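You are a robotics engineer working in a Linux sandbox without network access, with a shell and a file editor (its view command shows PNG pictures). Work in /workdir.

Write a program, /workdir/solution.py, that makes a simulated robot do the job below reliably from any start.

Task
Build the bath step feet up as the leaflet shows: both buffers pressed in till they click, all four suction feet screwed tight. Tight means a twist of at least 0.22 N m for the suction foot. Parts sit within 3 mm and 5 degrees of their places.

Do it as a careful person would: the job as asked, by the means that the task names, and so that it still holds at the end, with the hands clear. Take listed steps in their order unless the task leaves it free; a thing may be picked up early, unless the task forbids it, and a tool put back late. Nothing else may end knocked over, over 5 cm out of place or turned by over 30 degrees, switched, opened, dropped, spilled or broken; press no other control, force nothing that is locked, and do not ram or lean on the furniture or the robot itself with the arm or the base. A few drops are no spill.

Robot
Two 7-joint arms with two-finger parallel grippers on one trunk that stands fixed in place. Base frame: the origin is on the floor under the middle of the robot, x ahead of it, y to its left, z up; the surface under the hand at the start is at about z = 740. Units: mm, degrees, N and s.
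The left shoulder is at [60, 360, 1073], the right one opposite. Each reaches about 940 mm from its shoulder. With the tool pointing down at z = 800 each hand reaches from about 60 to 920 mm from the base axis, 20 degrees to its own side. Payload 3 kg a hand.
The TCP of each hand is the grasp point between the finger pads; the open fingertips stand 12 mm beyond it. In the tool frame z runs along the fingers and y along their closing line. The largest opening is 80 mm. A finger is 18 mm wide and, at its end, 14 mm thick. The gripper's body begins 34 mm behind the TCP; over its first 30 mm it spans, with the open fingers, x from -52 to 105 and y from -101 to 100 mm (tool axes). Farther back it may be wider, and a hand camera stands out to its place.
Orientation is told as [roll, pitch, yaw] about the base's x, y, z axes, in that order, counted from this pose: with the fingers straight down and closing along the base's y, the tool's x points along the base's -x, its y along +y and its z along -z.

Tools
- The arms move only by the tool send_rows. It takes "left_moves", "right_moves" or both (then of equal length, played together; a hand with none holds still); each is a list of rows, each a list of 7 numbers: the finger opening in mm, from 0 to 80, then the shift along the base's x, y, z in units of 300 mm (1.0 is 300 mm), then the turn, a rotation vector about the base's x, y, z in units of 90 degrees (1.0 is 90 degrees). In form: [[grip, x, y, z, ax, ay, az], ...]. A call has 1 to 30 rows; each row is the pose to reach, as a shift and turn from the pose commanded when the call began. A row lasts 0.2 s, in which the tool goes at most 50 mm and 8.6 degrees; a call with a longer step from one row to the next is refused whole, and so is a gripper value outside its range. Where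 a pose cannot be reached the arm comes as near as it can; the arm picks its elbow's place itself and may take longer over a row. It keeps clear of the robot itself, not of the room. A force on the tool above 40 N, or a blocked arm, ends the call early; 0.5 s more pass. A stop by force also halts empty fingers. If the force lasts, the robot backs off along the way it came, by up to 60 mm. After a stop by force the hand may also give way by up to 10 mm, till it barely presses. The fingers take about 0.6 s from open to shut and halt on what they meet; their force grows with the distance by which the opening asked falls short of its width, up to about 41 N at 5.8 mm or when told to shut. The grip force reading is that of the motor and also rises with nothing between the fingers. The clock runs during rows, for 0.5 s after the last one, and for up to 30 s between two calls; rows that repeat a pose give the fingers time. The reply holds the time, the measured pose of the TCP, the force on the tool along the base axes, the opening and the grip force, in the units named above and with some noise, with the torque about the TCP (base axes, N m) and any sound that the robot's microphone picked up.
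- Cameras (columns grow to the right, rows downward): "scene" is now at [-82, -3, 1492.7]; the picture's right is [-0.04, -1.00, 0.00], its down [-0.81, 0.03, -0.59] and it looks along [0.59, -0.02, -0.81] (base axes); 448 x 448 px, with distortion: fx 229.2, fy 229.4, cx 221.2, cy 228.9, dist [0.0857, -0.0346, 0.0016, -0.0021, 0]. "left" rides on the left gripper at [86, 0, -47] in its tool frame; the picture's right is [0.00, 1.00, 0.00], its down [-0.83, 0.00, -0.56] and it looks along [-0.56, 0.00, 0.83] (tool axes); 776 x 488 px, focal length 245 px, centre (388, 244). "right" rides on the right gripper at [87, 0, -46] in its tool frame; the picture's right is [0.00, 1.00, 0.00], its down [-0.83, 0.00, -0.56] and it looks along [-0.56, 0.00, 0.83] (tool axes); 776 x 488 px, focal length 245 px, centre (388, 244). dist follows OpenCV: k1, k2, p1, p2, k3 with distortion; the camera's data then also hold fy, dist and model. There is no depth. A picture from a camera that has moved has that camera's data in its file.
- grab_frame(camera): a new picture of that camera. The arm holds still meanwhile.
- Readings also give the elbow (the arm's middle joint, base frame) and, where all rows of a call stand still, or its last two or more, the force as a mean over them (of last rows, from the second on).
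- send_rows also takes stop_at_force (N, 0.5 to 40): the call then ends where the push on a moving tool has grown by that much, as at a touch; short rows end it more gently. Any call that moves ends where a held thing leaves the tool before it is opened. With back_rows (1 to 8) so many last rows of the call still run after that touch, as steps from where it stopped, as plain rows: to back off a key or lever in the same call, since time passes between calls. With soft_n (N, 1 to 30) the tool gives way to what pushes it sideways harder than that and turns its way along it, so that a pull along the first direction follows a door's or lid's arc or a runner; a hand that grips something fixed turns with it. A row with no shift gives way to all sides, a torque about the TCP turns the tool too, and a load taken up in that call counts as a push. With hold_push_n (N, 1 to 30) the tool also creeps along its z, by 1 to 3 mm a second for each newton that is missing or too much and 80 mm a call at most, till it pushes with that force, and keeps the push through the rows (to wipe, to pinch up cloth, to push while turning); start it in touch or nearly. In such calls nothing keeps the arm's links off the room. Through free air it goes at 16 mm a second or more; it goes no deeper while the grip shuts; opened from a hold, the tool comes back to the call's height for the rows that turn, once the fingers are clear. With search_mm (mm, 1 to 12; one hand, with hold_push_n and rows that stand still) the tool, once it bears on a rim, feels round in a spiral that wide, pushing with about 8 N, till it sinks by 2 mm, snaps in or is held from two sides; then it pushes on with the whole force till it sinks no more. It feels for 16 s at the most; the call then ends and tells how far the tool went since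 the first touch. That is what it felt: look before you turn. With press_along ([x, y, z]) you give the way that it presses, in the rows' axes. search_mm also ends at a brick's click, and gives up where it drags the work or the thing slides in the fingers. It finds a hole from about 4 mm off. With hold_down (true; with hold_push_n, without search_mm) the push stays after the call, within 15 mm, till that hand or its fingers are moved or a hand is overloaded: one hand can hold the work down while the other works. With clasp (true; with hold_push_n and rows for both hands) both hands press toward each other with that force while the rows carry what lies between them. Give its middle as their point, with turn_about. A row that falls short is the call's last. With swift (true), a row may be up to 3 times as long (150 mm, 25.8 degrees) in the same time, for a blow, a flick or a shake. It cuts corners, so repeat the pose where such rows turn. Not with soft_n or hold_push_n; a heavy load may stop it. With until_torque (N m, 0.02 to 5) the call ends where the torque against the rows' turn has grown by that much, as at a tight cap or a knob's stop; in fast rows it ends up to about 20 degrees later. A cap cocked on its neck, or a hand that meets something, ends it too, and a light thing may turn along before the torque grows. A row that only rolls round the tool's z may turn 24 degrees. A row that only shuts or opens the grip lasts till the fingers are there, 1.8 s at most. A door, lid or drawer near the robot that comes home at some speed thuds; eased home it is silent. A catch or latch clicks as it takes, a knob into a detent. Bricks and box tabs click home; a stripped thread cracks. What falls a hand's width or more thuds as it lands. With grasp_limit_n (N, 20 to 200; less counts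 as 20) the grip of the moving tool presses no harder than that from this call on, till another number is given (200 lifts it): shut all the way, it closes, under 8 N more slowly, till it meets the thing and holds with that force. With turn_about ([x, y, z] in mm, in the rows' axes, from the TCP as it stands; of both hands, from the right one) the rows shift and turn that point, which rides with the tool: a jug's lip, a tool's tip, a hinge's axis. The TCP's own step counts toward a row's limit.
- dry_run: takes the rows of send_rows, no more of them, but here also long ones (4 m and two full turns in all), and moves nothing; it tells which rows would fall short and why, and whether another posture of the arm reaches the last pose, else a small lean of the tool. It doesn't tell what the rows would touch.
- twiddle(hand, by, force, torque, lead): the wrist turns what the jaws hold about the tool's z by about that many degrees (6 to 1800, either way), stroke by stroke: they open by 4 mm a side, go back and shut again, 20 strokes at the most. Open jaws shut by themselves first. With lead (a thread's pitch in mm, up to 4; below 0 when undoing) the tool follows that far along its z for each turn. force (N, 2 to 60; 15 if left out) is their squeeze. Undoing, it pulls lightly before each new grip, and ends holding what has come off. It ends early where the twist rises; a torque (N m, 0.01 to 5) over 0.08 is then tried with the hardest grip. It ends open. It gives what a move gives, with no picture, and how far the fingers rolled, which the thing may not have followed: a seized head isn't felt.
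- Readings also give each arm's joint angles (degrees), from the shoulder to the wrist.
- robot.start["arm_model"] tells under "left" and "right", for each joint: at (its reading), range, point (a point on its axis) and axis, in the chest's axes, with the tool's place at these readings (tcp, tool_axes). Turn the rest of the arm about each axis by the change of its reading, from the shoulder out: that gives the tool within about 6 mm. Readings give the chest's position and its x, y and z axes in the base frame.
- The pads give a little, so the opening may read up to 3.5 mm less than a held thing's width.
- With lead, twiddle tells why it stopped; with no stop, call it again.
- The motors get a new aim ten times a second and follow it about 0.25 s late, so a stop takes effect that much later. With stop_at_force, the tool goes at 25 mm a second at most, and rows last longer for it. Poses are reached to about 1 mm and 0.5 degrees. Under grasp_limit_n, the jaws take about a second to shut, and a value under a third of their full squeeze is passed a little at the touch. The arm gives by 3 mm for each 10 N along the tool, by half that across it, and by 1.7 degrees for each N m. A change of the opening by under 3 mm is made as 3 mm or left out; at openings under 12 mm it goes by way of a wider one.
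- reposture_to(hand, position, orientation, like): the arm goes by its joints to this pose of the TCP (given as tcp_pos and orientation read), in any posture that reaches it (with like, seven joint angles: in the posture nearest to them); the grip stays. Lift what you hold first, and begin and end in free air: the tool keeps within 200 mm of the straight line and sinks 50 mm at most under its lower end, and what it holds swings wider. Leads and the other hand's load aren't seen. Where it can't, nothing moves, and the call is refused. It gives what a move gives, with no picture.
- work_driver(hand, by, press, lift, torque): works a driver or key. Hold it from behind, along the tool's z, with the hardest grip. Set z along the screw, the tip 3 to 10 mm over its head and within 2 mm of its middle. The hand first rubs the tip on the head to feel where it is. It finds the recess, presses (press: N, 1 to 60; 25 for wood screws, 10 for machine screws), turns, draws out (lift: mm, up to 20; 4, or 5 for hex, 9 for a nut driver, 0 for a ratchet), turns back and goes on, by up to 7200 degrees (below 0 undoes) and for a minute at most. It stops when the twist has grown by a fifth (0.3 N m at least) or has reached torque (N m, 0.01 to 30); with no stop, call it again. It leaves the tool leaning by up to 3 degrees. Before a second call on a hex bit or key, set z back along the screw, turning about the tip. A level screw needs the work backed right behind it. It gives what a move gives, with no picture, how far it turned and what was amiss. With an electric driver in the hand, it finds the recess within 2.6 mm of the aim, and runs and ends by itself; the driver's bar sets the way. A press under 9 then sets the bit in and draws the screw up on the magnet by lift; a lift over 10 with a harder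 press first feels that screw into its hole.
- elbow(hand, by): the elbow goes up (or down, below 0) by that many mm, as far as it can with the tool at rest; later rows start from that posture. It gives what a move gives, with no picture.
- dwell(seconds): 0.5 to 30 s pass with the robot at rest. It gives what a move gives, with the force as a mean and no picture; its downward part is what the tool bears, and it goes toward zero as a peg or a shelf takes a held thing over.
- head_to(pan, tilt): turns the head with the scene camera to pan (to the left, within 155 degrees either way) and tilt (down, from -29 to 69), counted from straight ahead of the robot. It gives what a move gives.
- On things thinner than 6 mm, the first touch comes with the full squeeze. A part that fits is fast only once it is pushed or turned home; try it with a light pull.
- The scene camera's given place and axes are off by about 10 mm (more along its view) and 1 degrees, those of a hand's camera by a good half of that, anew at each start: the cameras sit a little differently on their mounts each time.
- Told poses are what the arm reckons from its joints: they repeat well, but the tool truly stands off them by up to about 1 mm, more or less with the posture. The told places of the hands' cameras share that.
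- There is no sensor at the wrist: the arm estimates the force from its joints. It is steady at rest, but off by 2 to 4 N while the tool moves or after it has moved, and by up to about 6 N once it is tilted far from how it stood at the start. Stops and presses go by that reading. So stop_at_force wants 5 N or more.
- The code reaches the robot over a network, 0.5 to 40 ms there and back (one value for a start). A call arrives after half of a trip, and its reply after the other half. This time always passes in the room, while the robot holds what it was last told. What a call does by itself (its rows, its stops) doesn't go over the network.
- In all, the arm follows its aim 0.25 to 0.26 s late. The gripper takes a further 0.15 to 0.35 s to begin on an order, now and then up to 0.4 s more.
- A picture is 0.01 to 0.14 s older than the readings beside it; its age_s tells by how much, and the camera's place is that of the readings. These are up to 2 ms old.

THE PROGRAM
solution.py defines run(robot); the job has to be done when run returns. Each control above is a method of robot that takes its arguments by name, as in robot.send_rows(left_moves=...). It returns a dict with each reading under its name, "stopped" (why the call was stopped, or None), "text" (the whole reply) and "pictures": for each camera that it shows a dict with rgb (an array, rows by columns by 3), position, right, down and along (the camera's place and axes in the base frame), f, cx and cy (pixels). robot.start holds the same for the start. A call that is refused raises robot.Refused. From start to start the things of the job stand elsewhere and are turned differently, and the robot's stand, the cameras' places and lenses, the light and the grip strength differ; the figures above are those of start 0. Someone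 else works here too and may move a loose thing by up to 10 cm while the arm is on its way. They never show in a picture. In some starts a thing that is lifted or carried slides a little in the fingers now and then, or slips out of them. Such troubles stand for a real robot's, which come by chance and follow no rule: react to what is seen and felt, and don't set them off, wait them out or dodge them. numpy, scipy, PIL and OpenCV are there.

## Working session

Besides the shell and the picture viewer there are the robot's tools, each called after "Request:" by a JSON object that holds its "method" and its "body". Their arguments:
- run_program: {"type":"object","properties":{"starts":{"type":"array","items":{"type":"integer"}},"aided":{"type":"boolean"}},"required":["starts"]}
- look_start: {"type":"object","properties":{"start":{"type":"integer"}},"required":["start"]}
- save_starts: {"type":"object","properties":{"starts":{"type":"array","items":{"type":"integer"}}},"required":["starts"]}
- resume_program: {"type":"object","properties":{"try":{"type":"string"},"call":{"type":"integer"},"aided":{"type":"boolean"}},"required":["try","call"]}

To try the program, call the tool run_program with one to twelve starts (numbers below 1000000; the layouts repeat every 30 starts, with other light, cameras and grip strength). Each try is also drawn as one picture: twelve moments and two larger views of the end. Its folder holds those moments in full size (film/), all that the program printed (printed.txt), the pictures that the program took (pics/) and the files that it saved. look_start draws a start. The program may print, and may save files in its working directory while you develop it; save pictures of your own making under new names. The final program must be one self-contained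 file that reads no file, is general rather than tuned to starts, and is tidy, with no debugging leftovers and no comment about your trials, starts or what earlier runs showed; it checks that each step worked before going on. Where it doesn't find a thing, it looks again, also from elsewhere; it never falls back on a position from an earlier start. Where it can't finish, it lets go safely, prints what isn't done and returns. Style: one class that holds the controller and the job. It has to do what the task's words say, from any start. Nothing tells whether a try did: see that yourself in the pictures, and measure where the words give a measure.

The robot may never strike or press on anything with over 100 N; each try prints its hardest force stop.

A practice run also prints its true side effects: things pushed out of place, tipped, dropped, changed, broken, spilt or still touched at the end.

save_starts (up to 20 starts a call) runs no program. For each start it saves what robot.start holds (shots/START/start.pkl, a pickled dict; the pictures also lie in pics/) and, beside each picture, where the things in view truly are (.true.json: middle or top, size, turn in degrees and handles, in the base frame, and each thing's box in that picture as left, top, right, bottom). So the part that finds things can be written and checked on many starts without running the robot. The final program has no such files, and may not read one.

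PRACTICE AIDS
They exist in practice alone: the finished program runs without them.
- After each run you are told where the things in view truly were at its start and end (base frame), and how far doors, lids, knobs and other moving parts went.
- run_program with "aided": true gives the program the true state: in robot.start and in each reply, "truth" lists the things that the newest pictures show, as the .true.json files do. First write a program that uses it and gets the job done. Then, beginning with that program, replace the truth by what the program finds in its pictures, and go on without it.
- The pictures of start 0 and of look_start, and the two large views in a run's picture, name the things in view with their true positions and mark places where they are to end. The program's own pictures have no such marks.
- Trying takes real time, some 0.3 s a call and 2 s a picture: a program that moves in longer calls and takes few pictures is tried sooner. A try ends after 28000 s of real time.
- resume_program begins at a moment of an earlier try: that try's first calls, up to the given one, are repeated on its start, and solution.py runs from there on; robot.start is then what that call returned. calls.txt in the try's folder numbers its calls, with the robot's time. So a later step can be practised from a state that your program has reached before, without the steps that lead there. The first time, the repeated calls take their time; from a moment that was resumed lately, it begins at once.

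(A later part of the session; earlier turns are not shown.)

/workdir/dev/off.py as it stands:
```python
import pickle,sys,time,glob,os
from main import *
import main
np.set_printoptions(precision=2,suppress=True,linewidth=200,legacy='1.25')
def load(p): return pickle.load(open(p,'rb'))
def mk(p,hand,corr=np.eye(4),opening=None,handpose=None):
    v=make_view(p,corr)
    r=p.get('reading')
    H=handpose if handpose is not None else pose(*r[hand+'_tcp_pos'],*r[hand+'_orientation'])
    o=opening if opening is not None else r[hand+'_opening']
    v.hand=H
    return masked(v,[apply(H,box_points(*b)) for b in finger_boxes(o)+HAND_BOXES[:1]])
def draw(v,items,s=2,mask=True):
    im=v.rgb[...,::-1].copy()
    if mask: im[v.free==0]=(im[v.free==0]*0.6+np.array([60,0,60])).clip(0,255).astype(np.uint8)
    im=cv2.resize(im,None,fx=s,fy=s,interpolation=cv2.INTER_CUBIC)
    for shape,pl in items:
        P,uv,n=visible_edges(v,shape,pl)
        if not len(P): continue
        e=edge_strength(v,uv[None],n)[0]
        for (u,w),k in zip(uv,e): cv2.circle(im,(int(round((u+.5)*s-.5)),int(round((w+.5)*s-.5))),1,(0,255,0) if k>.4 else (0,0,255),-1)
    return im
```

```bash
cd /workdir && ls && ls dev && wc -l dev/main.py && cat dev/hooks.py && cat dev/build.sh dev/lg.sh dev/rp.py
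```

```text
dev
pics
runs
shots
solution.py
start0
base.py
build.sh
cal_l.npy
cal_r.npy
e1.py
exp_common.py
fit.py
geo.py
hooks.py
lg.sh
m1.py
m2.py
m3.py
main.py
main_018.py
mont.py
off.py
rp.py
t1.py
t10.py
t11.py
t2.py
t3.py
t4.py
t5.py
t6.py
t7.py
t8.py
t9.py
up.py
vote.py
917 dev/main.py


# ---- development hooks (not part of the final program)
import pickle, sys, time, traceback
np.set_printoptions(precision=2, suppress=True, linewidth=220, legacy='1.25')
STATES = []
def _who(n=2):
    f = sys._getframe(n); names = []
    while f and len(names) < 2:
        if f.f_code.co_name not in ('move', 'go', 'fly', 'look', 'wrapped', '<lambda>', '<genexpr>', '<listcomp>', 'send_rows', 'grab_frame'): names.append(f.f_code.co_name)
        f = f.f_back
    return '<'.join(names)
class Spy:
    def __init__(s, robot): s.r = robot; s.start = robot.start; s.Refused = robot.Refused; s.n = 0; s.pics = 0; s.truth = None
    def __getattr__(s, k): return getattr(s.r, k)
    def send_rows(s, **kw):
        r = s.r.send_rows(**kw); s.n += 1
        h = 'left' if 'left_moves' in kw else 'right'
        extra = [l.split('; the commanded')[0] for l in r['text'].split('\n') if "joints allow" not in l and not l.startswith(("stops so far", "clock", 'left_', 'right_', 'chest', 'head pan'))]
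        extra = [e.replace('the force on the tool changed by as much as was asked', 'touch') for e in extra if e]
        print(f"  #{s.n} t{r['clock']} {_who()} {h[0]} {r[h+'_tcp_pos']} {r[h+'_orientation']} F{r[h+'_ft_force']} T{r[h+'_wrist_torque']} o{r[h+'_opening']}".replace(', ', ' '), *extra)
        if 'left the tool' in r['text']: s.slipped = True
        return r
    def grab_frame(s, camera):
        r = s.r.grab_frame(camera=camera); s.n += 1; s.pics += 1
        s.truth = r.get('truth')
        b = s.b; arm = [a for a in b.arms if a.name == camera][0]
        nm = lambda p: p.name if p else None
        STATES.append(dict(n=s.n, who=_who(), arm={**vars(arm), 'held': nm(arm.held), 'loose': [(nm(p), q) for p, q in arm.loose]}, built=[(nm(p), q) for p, q in b.built],
                           reading={k: v for k, v in b.reading.items() if k not in ('pictures', 'arm_model', 'truth')}, truth=s.truth,
                           pic={k: v for k, v in r['pictures'][camera].items() if k != 'rgb'}))
        print(f"  #{s.n} PIC {s.pics} {_who()}")
        return r
_fit = fit
FITS = []
def fit(*a, **k):
    r = _fit(*a, **k); FITS.append(r[1]); return r
def _wrap(name, after):
    inner = getattr(StepBuilder, name)
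    def wrapped(self, *a, **k):
        FITS.clear(); t = time.process_time()
        try: r = inner(self, *a, **k)
        except RuntimeError: print('*', name, 'FAILED', np.round(FITS[-4:], 2)); raise
        print('*', name, after(self, r, *a), f'cpu{time.process_time()-t:.1f}')
        return r
    setattr(StepBuilder, name, wrapped)
def _truth(s, part, p):
    c = [t for t in s.robot.truth or [] if t['name'] == part.name]
    if not c: return ''
    t = min(c, key=lambda t: np.linalg.norm(np.array(t['centre']) - p)); return f"TRUE {t['centre']} yaw{t['yaw']} tilt{t['tilt']}"
_wrap('calibrate_arm', lambda s, r, arm, *a: (arm.name, vector(arm.correction), vector(arm.tread)))
_wrap('track_tread', lambda s, r, arm, v: (vector(r), np.round(FITS, 2)))
_wrap('track_held', lambda s, r, arm, v: (arm.held.name, vector(arm.in_hand), np.round(FITS, 2), apply(v.hand @ arm.in_hand, [0, 0, arm.held.height / 2]), _truth(s, arm.held, v.hand[:3, 3])))
_wrap('confirm', lambda s, r, arm, v, part, *a: (part.name, vector(r), np.round(FITS, 2), _truth(s, part, r[:3, 3])))
_wrap('survey', lambda s, r, arm, *a: ' '.join(f"{p.name[:4]}({q[0,3]:.0f},{q[1,3]:.0f})" for p, q in arm.loose))
_wrap('take', lambda s, r, part: (part.name, vector(r.in_hand)))
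_wrap('put_on', lambda s, r, arm, part, seat: (part.name, 'over seat', round(r, 1)))
_wrap('over_seat', lambda s, r, arm, part, seat: (part.name, r and round(r, 1), np.round(max(FITS), 2)))
_wrap('mount', lambda s, r, part, *a: f"=========== {part.name} {a} t={s.reading['clock']}")
def run(robot):
    spy = Spy(robot); spy.b = StepBuilder(spy)
    try: spy.b.run()
    except Exception: traceback.print_exc(file=sys.stdout)
    finally: pickle.dump(STATES, open('states.pkl', 'wb'))
    print('BUILT', len(spy.b.built), 'clock', spy.b.reading['clock'])
cd /workdir/dev; cat main.py hooks.py "$@" > ../solution.py; python -c "import ast;ast.parse(open('/workdir/solution.py').read())"
# lg.sh dir from to
f=$(ls /workdir/runs/$1/log.txt /workdir/runs/$1/printed.txt 2>/dev/null | head -1)
sed 's/array//g; s/  */ /g; s/, /,/g; s/ cpu.*//; s/stopped in row [0-9]* ([a-z]* hand)://' $f | awk -v a=$2 -v b=$3 '/^ #/{n=substr($1,2)+0; p=(n>=a&&n<=b)} p{print}' | cut -c1-${4:-170}
from off import *
PARTS={p.name:p for p,_ in STEPS}
def states(run,start=None):
    d=glob.glob(f'/workdir/runs/{run:03d}_'+('*' if start is None else f'start{start}'))[0]
    S=pickle.load(open(d+'/states.pkl','rb'))
    for s,f in zip(S,[f for f in sorted(glob.glob(d+'/pics/*.png'),key=lambda f:int(os.path.basename(f).split('_')[0])) if '/000_' not in f]): s['file']=f
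    return {s['n']:s for s in S}
def setup(s):
    """builder, arm and view as they were at that picture"""
    b=StepBuilder.__new__(StepBuilder); b.reading=s['reading']
    arm=Record(**s['arm']); arm.held=PARTS.get(arm.held); arm.loose=[(PARTS[n],q) for n,q in arm.loose]
    b.built=[(PARTS[n],q) for n,q in s['built']]; b.arms=[arm]; b.doubtful=[]
    pic=dict(s['pic']); pic['rgb']=cv2.imread(s['file'])[...,::-1]
    b.robot=Record(grab_frame=lambda camera:{'pictures':{camera:pic}})
    return b,arm,b.look(arm)
def crop(im,box,s): return im[box[1]*s:box[3]*s,box[0]*s:box[2]*s]
def grid(ims,cols,out='/tmp/m.png'):
    H=max(i.shape[0] for i in ims); W=max(i.shape[1] for i in ims)
    ims=[cv2.copyMakeBorder(i,0,H-i.shape[0],0,W-i.shape[1],0) for i in ims]
    while len(ims)%cols: ims.append(np.zeros_like(ims[0]))
    cv2.imwrite(out,np.vstack([np.hstack(ims[i:i+cols]) for i in range(0,len(ims),cols)]))
```

```bash
cd /workdir && sed -n 1,430p dev/main.py
```

```text
"""Builds the bath step feet up: buffers, leg tubes, long braces, cross braces, spacers, feet.

Lengths are in mm, angles in degrees and forces in N. A pose is a 4 x 4 matrix or, for the arms,
the vector (x, y, z, roll, pitch, yaw). The hand frame has its origin at the TCP, y along the
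closing line and z up the fingers. A part's frame has its origin in the middle of its underside,
and a brace runs along its x. The tread's frame lies on the mat, with y along the tread.
"""
from itertools import combinations, product
from types import SimpleNamespace as Record

import cv2
import numpy as np
from scipy.optimize import least_squares
from scipy.spatial.transform import Rotation

SIDE = {"left": 1, "right": -1}
YAW_RANGE = {"left": (-150, 100), "right": (-100, 150)}
TABLE = 740             # about the height of the table
MAT = 12                # the thickness of the mat that the work lies on
TRAVEL = 190            # height of the TCP over the mat while it goes from place to place
FINGERTIP = (9, 12)     # half a finger's width, and how far it stands beyond the TCP
STIFFNESS = 2.5         # N for each mm that the arm is told to go past a contact
TOUCH = 8               # the force at which a careful move ends
FIRM = 36               # the hardest push
TIGHT = 0.6             # N m; well over the twist asked for and well under what a thread bears

# The hand and its camera as boxes (lower corner, upper corner), without the fingers.
HAND_BOXES = [((-22, -104, 34), (22, 104, 70)), ((-32, -104, 70), (32, 104, 100)),
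              ((30, -18, 50), (52, 18, 100)), ((-106, -18, 40), (0, 18, 80)),
              ((-50, -50, 98), (50, 50, 220)), ((0, 0, 103), (70, 75, 220))]

TREAD = Record(inner=(96, 146), outer=(100, 150), floor=5.5, rim=19.3,
               boss_radius=16, boss_top=13.7, socket_radius=12.4, socket_top=11.8,
               rod_radius=4, rod_shoulder=104, rod_top=116)
RODS = [(-68, -115), (68, -115), (-68, 115), (68, 115)]
SOCKETS = [(0, -45), (0, 45)]
THREAD = Record(pitch=1.25, turns=3)


def round_part(name, colour, rings, solids, grip, seat, proud=0):
    """Rings (radius, height) are its edges, the topmost last; solids are the cylinders (radius,
    bottom, top) that fill it. Seat is the height of its place on the tread, and proud how far
    over that it stays till it is forced home."""
    return Record(name=name, colour=colour, rings=rings, solids=solids, span=None, rest=0,
                  height=rings[-1][1], width=2 * solids[-1][0],
                  grip=np.array([0, 0, grip, 0, 0, 0.0]), seat=seat, proud=proud)


def brace(name, colour, span, shift, lean, seat):
    """A brace is taken with the hand leaning, so that the camera sees its near hole."""
    return Record(name=name, colour=colour, span=span, rest=10, height=8, width=28,
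                  grip=np.array([shift, 0, 8, 0, lean, 0.0]), seat=seat, proud=0)


HOLE = 4.6
BUFFER = round_part("buffer", "black", [(12.2, 2.3), (15.85, 10.5), (15.75, 22.7)],
                    [(12, 2.3, 10), (15.8, 10.5, 22.6)], grip=24, seat=2.5, proud=1)
TUBE = round_part("leg tube", "pale", [(14, 1), (13.25, 50), (HOLE, 50)], [(14, 1, 49)],
                  grip=46, seat=14, proud=104)
LONG_BRACE = brace("long brace", "pale", span=230, shift=-12, lean=28, seat=64)
CROSS_BRACE = brace("cross brace", "blue", span=136, shift=0, lean=8, seat=72)
SPACER = round_part("spacer", "yellow", [(14, 0.8), (14, 23.25), (HOLE, 24)], [(14, 0.8, 23.2)],
                    grip=20, seat=80)
FOOT = round_part("suction foot", "teal", [(15.7, 0.8), (14.65, 15.6), (24.95, 33.4), (23.1, 33.9)],
                  [(15.7, 0.8, 14.5), (13, 16, 23), (17, 24, 27), (21, 28, 31), (24.9, 33, 33.3)],
                  grip=32, seat=104, proud=3.75)

# The leaflet's steps: each part with its places (x, y, yaw) on the tread.
STEPS = [(BUFFER, [(x, y, 0) for x, y in SOCKETS]),
         (TUBE, [(x, y, 0) for x, y in RODS]),
         (LONG_BRACE, [(68, 0, 90), (-68, 0, 90)]),
         (CROSS_BRACE, [(0, 115, 0), (0, -115, 0)]),
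         (SPACER, [(x, y, 0) for x, y in RODS]),
         (FOOT, [(x, y, 0) for x, y in reversed(RODS)])]


# ------------------------------------------------------------------------------- geometry

def pose(x=0.0, y=0.0, z=0.0, roll=0.0, pitch=0.0, yaw=0.0):
    matrix = np.eye(4)
    matrix[:3, :3] = Rotation.from_euler("xyz", [roll, pitch, yaw], degrees=True).as_matrix()
    matrix[:3, 3] = x, y, z
    return matrix


def vector(matrix, yaw_near=0.0):
    roll, pitch, yaw = Rotation.from_matrix(matrix[:3, :3]).as_euler("xyz", degrees=True)
    return np.array([*matrix[:3, 3], roll, pitch, yaw_near + (yaw - yaw_near + 180) % 360 - 180])


def raised(place, height):
    return place + [0, 0, height, 0, 0, 0]


def apply(matrix, points):
    return np.asarray(points, float) @ matrix[:3, :3].T + matrix[:3, 3]


inv = np.linalg.inv


def tip_depth(lean):
    """How far the fingertips' lowest corner lies under the TCP."""
    return FINGERTIP[0] * abs(np.sin(np.radians(lean))) + FINGERTIP[1] * np.cos(np.radians(lean))


def finger_boxes(opening):
    inner = opening / 2
    boxes = [((-9, inner, -12), (9, inner + 14, 12)), ((-10, inner + 4, 12), (10, inner + 26, 24)),
             ((-12, inner + 8, 24), (12, inner + 40, 36))]
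    return boxes + [((lo[0], -hi[1], lo[2]), (hi[0], -lo[1], hi[2])) for lo, hi in boxes]


def box_points(lower, upper, step=15):
    axes = [np.linspace(a, b, int((b - a) / step) + 2) for a, b in zip(lower, upper)]
    return np.array(list(product(*axes)))


# Edges are arrays with a row (point, direction) for each of their samples.

def ring(radius, z, centre=(0, 0), count=32):
    angle = np.linspace(0, 2 * np.pi, count, endpoint=False)
    cos, sin, zero = np.cos(angle), np.sin(angle), np.zeros(count)
    return np.c_[centre[0] + radius * cos, centre[1] + radius * sin, zero + z, -sin, cos, zero]


def segment(start, end, step):
    start, run = np.array(start, float), np.subtract(end, start)
    length = np.linalg.norm(run)
    count = max(int(length / step), 1)
    along = (np.arange(count)[:, None] + 0.5) / count
    return np.c_[start + along * run, np.tile(run / length, (count, 1))]


def rectangle(half_x, half_y, z, step):
    corners = [(sx * half_x, sy * half_y, z) for sx, sy in ((1, 1), (-1, 1), (-1, -1), (1, -1))]
    return np.vstack([segment(corners[k - 1], corners[k], step) for k in range(4)])


def walls(eye, radius, bottom, top, centre=(0, 0), step=3):
    """The two lines that bound an upright cylinder as the eye sees it."""
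    dx, dy = eye[:2] - centre
    spread = np.arccos(min(radius / np.hypot(dx, dy), 1))
    feet = [centre + radius * np.array([np.cos(angle), np.sin(angle)])
            for angle in np.arctan2(dy, dx) + np.array([spread, -spread])]
    return np.vstack([segment((*foot, bottom), (*foot, top), step) for foot in feet])


def unhidden(edges, eye, solids):
    """The edges that none of the upright cylinders about the origin hides from the eye."""
    points, sight = edges[:, :3], eye - edges[:, :3]
    nearest = -np.sum(points[:, :2] * sight[:, :2], 1) / np.sum(sight[:, :2] ** 2, 1)
    seen = np.ones(len(edges), bool)
    for radius, bottom, top in solids:
        enter, leave = np.sort(np.clip((np.c_[[bottom, top]] - points[:, 2]) / sight[:, 2], 0, 1), 0)
        closest = points[:, :2] + np.clip(nearest, enter, leave)[:, None] * sight[:, :2]
        seen &= (leave - enter < 1e-6) | (np.linalg.norm(closest, axis=1) > radius - 0.3)
    return edges[seen]


def tread_edges(eye):
    floor = rectangle(*TREAD.inner, TREAD.floor, 6)
    at_rim = floor[:, :3] + (eye - floor[:, :3]) * (TREAD.rim - TREAD.floor) / (eye[2] - TREAD.floor)
    edges = [floor[np.all(np.abs(at_rim[:, :2]) < np.array(TREAD.inner) + 0.01, axis=1)],
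             rectangle(*TREAD.inner, TREAD.rim, 4), rectangle(*TREAD.outer, TREAD.rim, 6)]
    edges += [ring(TREAD.socket_radius, TREAD.socket_top, socket) for socket in SOCKETS]
    for rod in RODS:
        edges += [ring(TREAD.boss_radius, TREAD.boss_top, rod),
                  walls(eye, TREAD.rod_radius, TREAD.boss_top, TREAD.rod_shoulder, rod, 6)]
    return np.vstack(edges)


def part_edges(part, eye):
    if part.span:
        half = np.array([part.span / 2 + 15, part.width / 2])
        lower = rectangle(*half, 0, 5)
        outward = np.c_[lower[:, 4], -lower[:, 3]]
        facing = np.sum(outward * (eye[:2] - lower[:, :2]), 1) > 0
        holes = [ring(HOLE, part.height, (end * part.span / 2, 0)) for end in (-1, 1)]
        return np.vstack(holes + [rectangle(*half, part.height, 5), lower[facing]])
    edges = [ring(*circle) for circle in part.rings]
    edges += [walls(eye, radius, bottom, top) for radius, bottom, top in part.solids if top - bottom > 10]
    return unhidden(np.vstack(edges), eye, part.solids)


def body(part):
    """Points that fill out a part."""
    if part.span:
        half = np.array([part.span / 2 + 15, part.width / 2])
        return box_points((*-half, 0), (*half, part.height), step=8)
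    return np.vstack([ring(radius, z, count=16)[:, :3] for radius, bottom, top in part.solids
                      for z in np.linspace(bottom, top, 4)])


def clearance(boxes, points):
    """The least distance of the points from the boxes; below zero inside one."""
    lower, upper = np.array(boxes, float).transpose(1, 0, 2)[:, :, None]
    outside = np.maximum(lower - points, points - upper)
    return np.min(np.linalg.norm(np.maximum(outside, 0), axis=2) + np.minimum(outside.max(2), 0))


# --------------------------------------------------------------------------------- vision

def camera_pose(picture):
    matrix = np.eye(4)
    axes = np.array([picture["right"], picture["down"], picture["along"]], float).T
    matrix[:3, :3] = Rotation.from_matrix(axes).as_matrix()
    matrix[:3, 3] = picture["position"]
    return matrix


def make_view(picture, correction):
    """A picture with its camera, a map of its edges and a mask of what is not covered."""
    rgb = np.ascontiguousarray(picture["rgb"])
    smooth = cv2.GaussianBlur(rgb.astype(np.float32), (0, 0), 0.7)
    dx, dy = cv2.Sobel(smooth, -1, 1, 0) / 8, cv2.Sobel(smooth, -1, 0, 1) / 8
    tensor = np.dstack([(dx * dx).sum(2), (dx * dy).sum(2), (dy * dy).sum(2)])
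    strongest = cv2.dilate(tensor[..., 0] + tensor[..., 2], np.ones((5, 5), np.uint8))
    free = np.zeros(rgb.shape[:2], np.uint8)
    free[5:-5, 5:-5] = 1
    told = camera_pose(picture)
    return Record(rgb=rgb, smooth=smooth, tensor=tensor / (strongest + 25)[..., None], free=free,
                  told=told, camera=told @ correction, focal=picture["f"],
                  centre=np.array([picture["cx"], picture["cy"]]))


def pixels(view, seen):
    """Where points in the camera's frame fall in the picture."""
    return view.centre + view.focal * seen[..., :2] / np.maximum(seen[..., 2:], 1)


def sample(image, where, method=cv2.INTER_LINEAR):
    if not where.size:
        return np.zeros(where.shape[:2] + image.shape[2:], image.dtype)
    where = np.clip(where, -1e4, 1e4).astype(np.float32)
    return cv2.remap(image, where[..., 0], where[..., 1], method)


def masked(view, bodies):
    """The view without what lies behind the given bodies (each a set of points)."""
    free = view.free.copy()
    for points in bodies:
        seen = apply(inv(view.camera), points)
        outline = pixels(view, seen[seen[:, 2] > 8]).round().astype(np.int32)
        if len(outline) > 2:
            hull = cv2.convexHull(outline)
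            cv2.fillConvexPoly(free, hull, 0)
            cv2.polylines(free, [hull], True, 0, thickness=5)
    return Record(**{**vars(view), "free": free})


def visible_edges(view, shape, place):
    """The edge points of a shape that the view shows, with their pixels and normals there."""
    relative = inv(view.camera) @ place
    edges = shape(inv(relative)[:3, 3])
    seen = apply(relative, edges[:, :3])
    where = pixels(view, seen)
    along = pixels(view, apply(relative, edges[:, :3] + 0.1 * edges[:, 3:])) - where
    normals = along[:, ::-1] * [1, -1] / (np.linalg.norm(along, axis=1, keepdims=True) + 1e-9)
    shown = (seen[:, 2] > 20) & (sample(view.free, where[None], cv2.INTER_NEAREST)[0] > 0)
    return edges[shown, :3], where[shown], normals[shown]


def edge_strength(view, where, normals):
    """From 0 to 1: how well the picture has an edge with that normal at each pixel."""
    nx, ny = normals.T
    return np.sum(sample(view.tensor, where) * np.c_[nx * nx, 2 * nx * ny, ny * ny], -1)


def match_edges(view, shape, place, reach):
    """For each visible edge point, the picture's edge within reach across it, with a weight."""
    points, where, normals = visible_edges(view, shape, place)
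    if not len(points):
        return Record(points=points, targets=where, normals=normals, weights=np.zeros(0))
    steps = np.arange(-reach - 1, reach + 1.01, 0.25)
    profile = sample(view.smooth, where[:, None] + steps[:, None] * normals[:, None], cv2.INTER_CUBIC)
    slope, steps = np.linalg.norm(profile[:, 4:] - profile[:, :-4], axis=2), steps[2:-2]
    before, middle, after = slope[:, :-4], slope[:, 2:-2], slope[:, 4:]
    peaks = (middle >= before) & (middle >= after)
    merit = peaks * middle * np.exp(-(steps[2:-2] / reach) ** 2)
    best = np.arange(len(points)), np.argmax(merit, 1)
    bend = np.minimum(before[best] - 2 * middle[best] + after[best], -1e-6)
    offsets = steps[2:-2][best[1]] + 0.25 * (before[best] - after[best]) / bend
    weights = peaks[best] * np.clip((middle[best] - 3) / 20, 0, 1)
    return Record(points=points, targets=where + np.clip(offsets, -reach, reach)[:, None] * normals,
                  normals=normals, weights=weights)


def misfit(view, matches, relative):
    gaps = pixels(view, apply(relative, matches.points)) - matches.targets
    return matches.weights * np.sum(matches.normals * gaps, 1)


def scan(view, shape, place, spans, steps=9):
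    """Tries a grid of shifts and turns of a shape and gives the place that suits the edges best."""
    points, _, normals = visible_edges(view, shape, place)
    if len(points) < 8:
        return place
    moves = np.array(list(product(*[np.linspace(-s, s, steps) if s else [0] for s in spans])))
    turns = Rotation.from_euler("xyz", moves[:, 3:], degrees=True).as_matrix()
    moved = points @ turns.transpose(0, 2, 1) + moves[:, None, :3]
    where = pixels(view, apply(inv(view.camera) @ place, moved))
    return place @ pose(*moves[np.argmax(edge_strength(view, where, normals).mean(1))])


def fit(view, shape, place, spreads, guess=None):
    """Fits a shape to the picture's edges, from a guess on. Spreads tell how far it is likely to
    lie from the place, by axis. Gives the new place and the share of its edges that are there."""
    spreads = np.array(spreads, float)
    axes = np.eye(6)[spreads > 0]
    prior = np.diag(1 / (axes @ spreads) ** 2)
    values = np.zeros(len(axes)) if guess is None else axes @ vector(inv(place) @ guess)
    relative = inv(view.camera) @ place
    for reach in (4, 2.5, 1.5, 1.5):
        matches = match_edges(view, shape, place @ pose(*values @ axes), reach)
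        gaps, *nudged = [misfit(view, matches, relative @ pose(*values @ axes + nudge))
                         for nudge in (0, *0.01 * axes)]
        slopes = (np.array(nudged) - gaps) / 0.01
        step = np.zeros(len(axes))
        for _ in range(5):
            trusted = slopes / ((reach / 3) ** 2 + (gaps + step @ slopes) ** 2)
            step = -np.linalg.solve(trusted @ slopes.T + prior, trusted @ gaps + prior @ values)
        values = values + step
    place = place @ pose(*values @ axes)
    points, where, normals = visible_edges(view, shape, place)
    return place, edge_strength(view, where[None], normals).mean() if len(points) >= 20 else 0.0


def shape_of(part):
    return lambda eye: part_edges(part, eye)


def plan_view(view, z, reach=420):
    """The picture laid onto the level z, 1 mm a pixel: its colours, its mask and each pixel's place."""
    eye = view.camera[:3, 3]
    x, y = np.meshgrid(*[np.arange(-reach, reach) + round(c) for c in eye[:2]], indexing="ij")
    places = np.dstack([x, y, np.full(x.shape, z)])
    seen = apply(inv(view.camera), places)
    where = pixels(view, seen)
    free = (sample(view.free, where, cv2.INTER_NEAREST) > 0) & (seen[..., 2] > 20)
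    return sample(view.rgb, where), free, places


def has_colour(rgb, colour, level):
    """Which pixels have a part's colour; level is the brightness of the surroundings."""
    hue, saturation, value = cv2.split(cv2.cvtColor(rgb, cv2.COLOR_RGB2HSV))
    if colour == "black":
        return (value < 0.5 * level) & (saturation * (value / 255) < 18)
    if colour == "pale":
        return (value > 0.5 * level) & (saturation < 75)
    low, high, least = {"yellow": (14, 34, 150), "teal": (72, 99, 85), "blue": (100, 122, 85)}[colour]
    return (hue >= low) & (hue <= high) & (saturation > least)


def ring_mean(image, inner, outer):
    offsets = np.arange(-int(outer), int(outer) + 1)
    radius = np.hypot(*np.meshgrid(offsets, offsets))
    kernel = ((radius >= inner) & (radius <= outer)).astype(np.float32)
    return cv2.filter2D(image.astype(np.float32), -1, kernel / kernel.sum())


def dark_spots(rgb, radius):
    """At each pixel: how much darker a disc of that radius is than its surround on all sides."""
    value = rgb.max(2)
    smooth = ring_mean(value, 0, 1.5)
    shifts = ring(radius + 3, 0, count=8)[:, :2].round().astype(int)
    surround = np.min([np.roll(smooth, shift, (0, 1)) for shift in shifts], 0)
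    return 1 - ring_mean(value, 0, 0.7 * radius) / (surround + 1)


def peaks(score, least, places, apart=12, most=16):
    tops = (score >= cv2.dilate(score, np.ones((2 * apart + 1,) * 2, np.uint8))) & (score > least)
    found = []
    for place in places[tops][np.argsort(-score[tops])]:
        if len(found) < most and all(np.linalg.norm(place - other) > apart for other in found):
            found.append(place)
    return found


def pairs(spots, distance, slack):
    """The middle and heading of every two spots that lie that far apart."""
    return [((a + b) / 2, np.degrees(np.arctan2(b[1] - a[1], b[0] - a[0])))
            for a, b in combinations(spots, 2) if abs(np.linalg.norm(b - a) - distance) < slack]


def spot_tread(view, mat):
    """The tread's place by its two sockets and its edges, or None."""
    rgb, free, places = plan_view(view, mat + TREAD.socket_top)
    score = dark_spots(rgb, TREAD.socket_radius) * (ring_mean(free, 0, 19) > 0.95)
    score *= ring_mean(has_colour(rgb, "pale", 0), 14, 30) > 0.8
    best, found = 0.3, None
    for middle, heading in pairs(peaks(score, 0.08, places), 90, 12):
        place = pose(*middle[:2], mat, yaw=heading % 180 - 90)
        for size in (3, 1):
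            toward_eye = view.camera[:3, 3] - place[:3, 3]
            tries = []
            for share in np.linspace(-0.02, 0.02, 5) * size:
                nearer = pose(*(share * toward_eye)) @ place
                guess = scan(view, tread_edges, nearer, (size, size, 0, 0, 0, size), steps=5)
                tries.append(fit(view, tread_edges, guess, (5, 5, 5, 1, 1, 2)))
            place, support = max(tries, key=lambda result: result[1])
            if support < 0.2:
                break
        if support > best:
            best, found = support, place
    return found


def levels(part, mat):
    """The heights at which a loose part may stand: on its rails, on the mat or beside the mat."""
    return [mat + part.rest] * bool(part.rest) + [mat, mat - MAT]


def spot_parts(view, part, mat):
    """The places of the loose parts of one kind in the view, the clearest first."""
    bottom = mat + part.rest
    rgb, free, places = plan_view(view, bottom + part.height)
    level = np.percentile(rgb.max(2)[free], 65)
    colour = has_colour(rgb, part.colour, level) & free
    radius = part.width / 2
    if part in (BUFFER, FOOT):
        score = ring_mean(colour, 0, radius - 2) - 0.5 * ring_mean(colour, radius + 2, radius + 6)
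        spots = peaks(score, 0.55, places, apart=int(radius))
    else:
        spots = peaks(dark_spots(rgb, HOLE) * (ring_mean(colour, 7, 11) > 0.7), 0.2, places)
    guesses = pairs(spots, part.span, 0.08 * part.span) if part.span else [(spot, 0) for spot in spots]
    fits = [fit_loose(view, part, pose(*middle[:2], bottom, yaw=heading), levels(part, mat)[:-1])
            for middle, heading in guesses]
    found = []
    for place, support in sorted(fits, key=lambda result: -result[1]):
```

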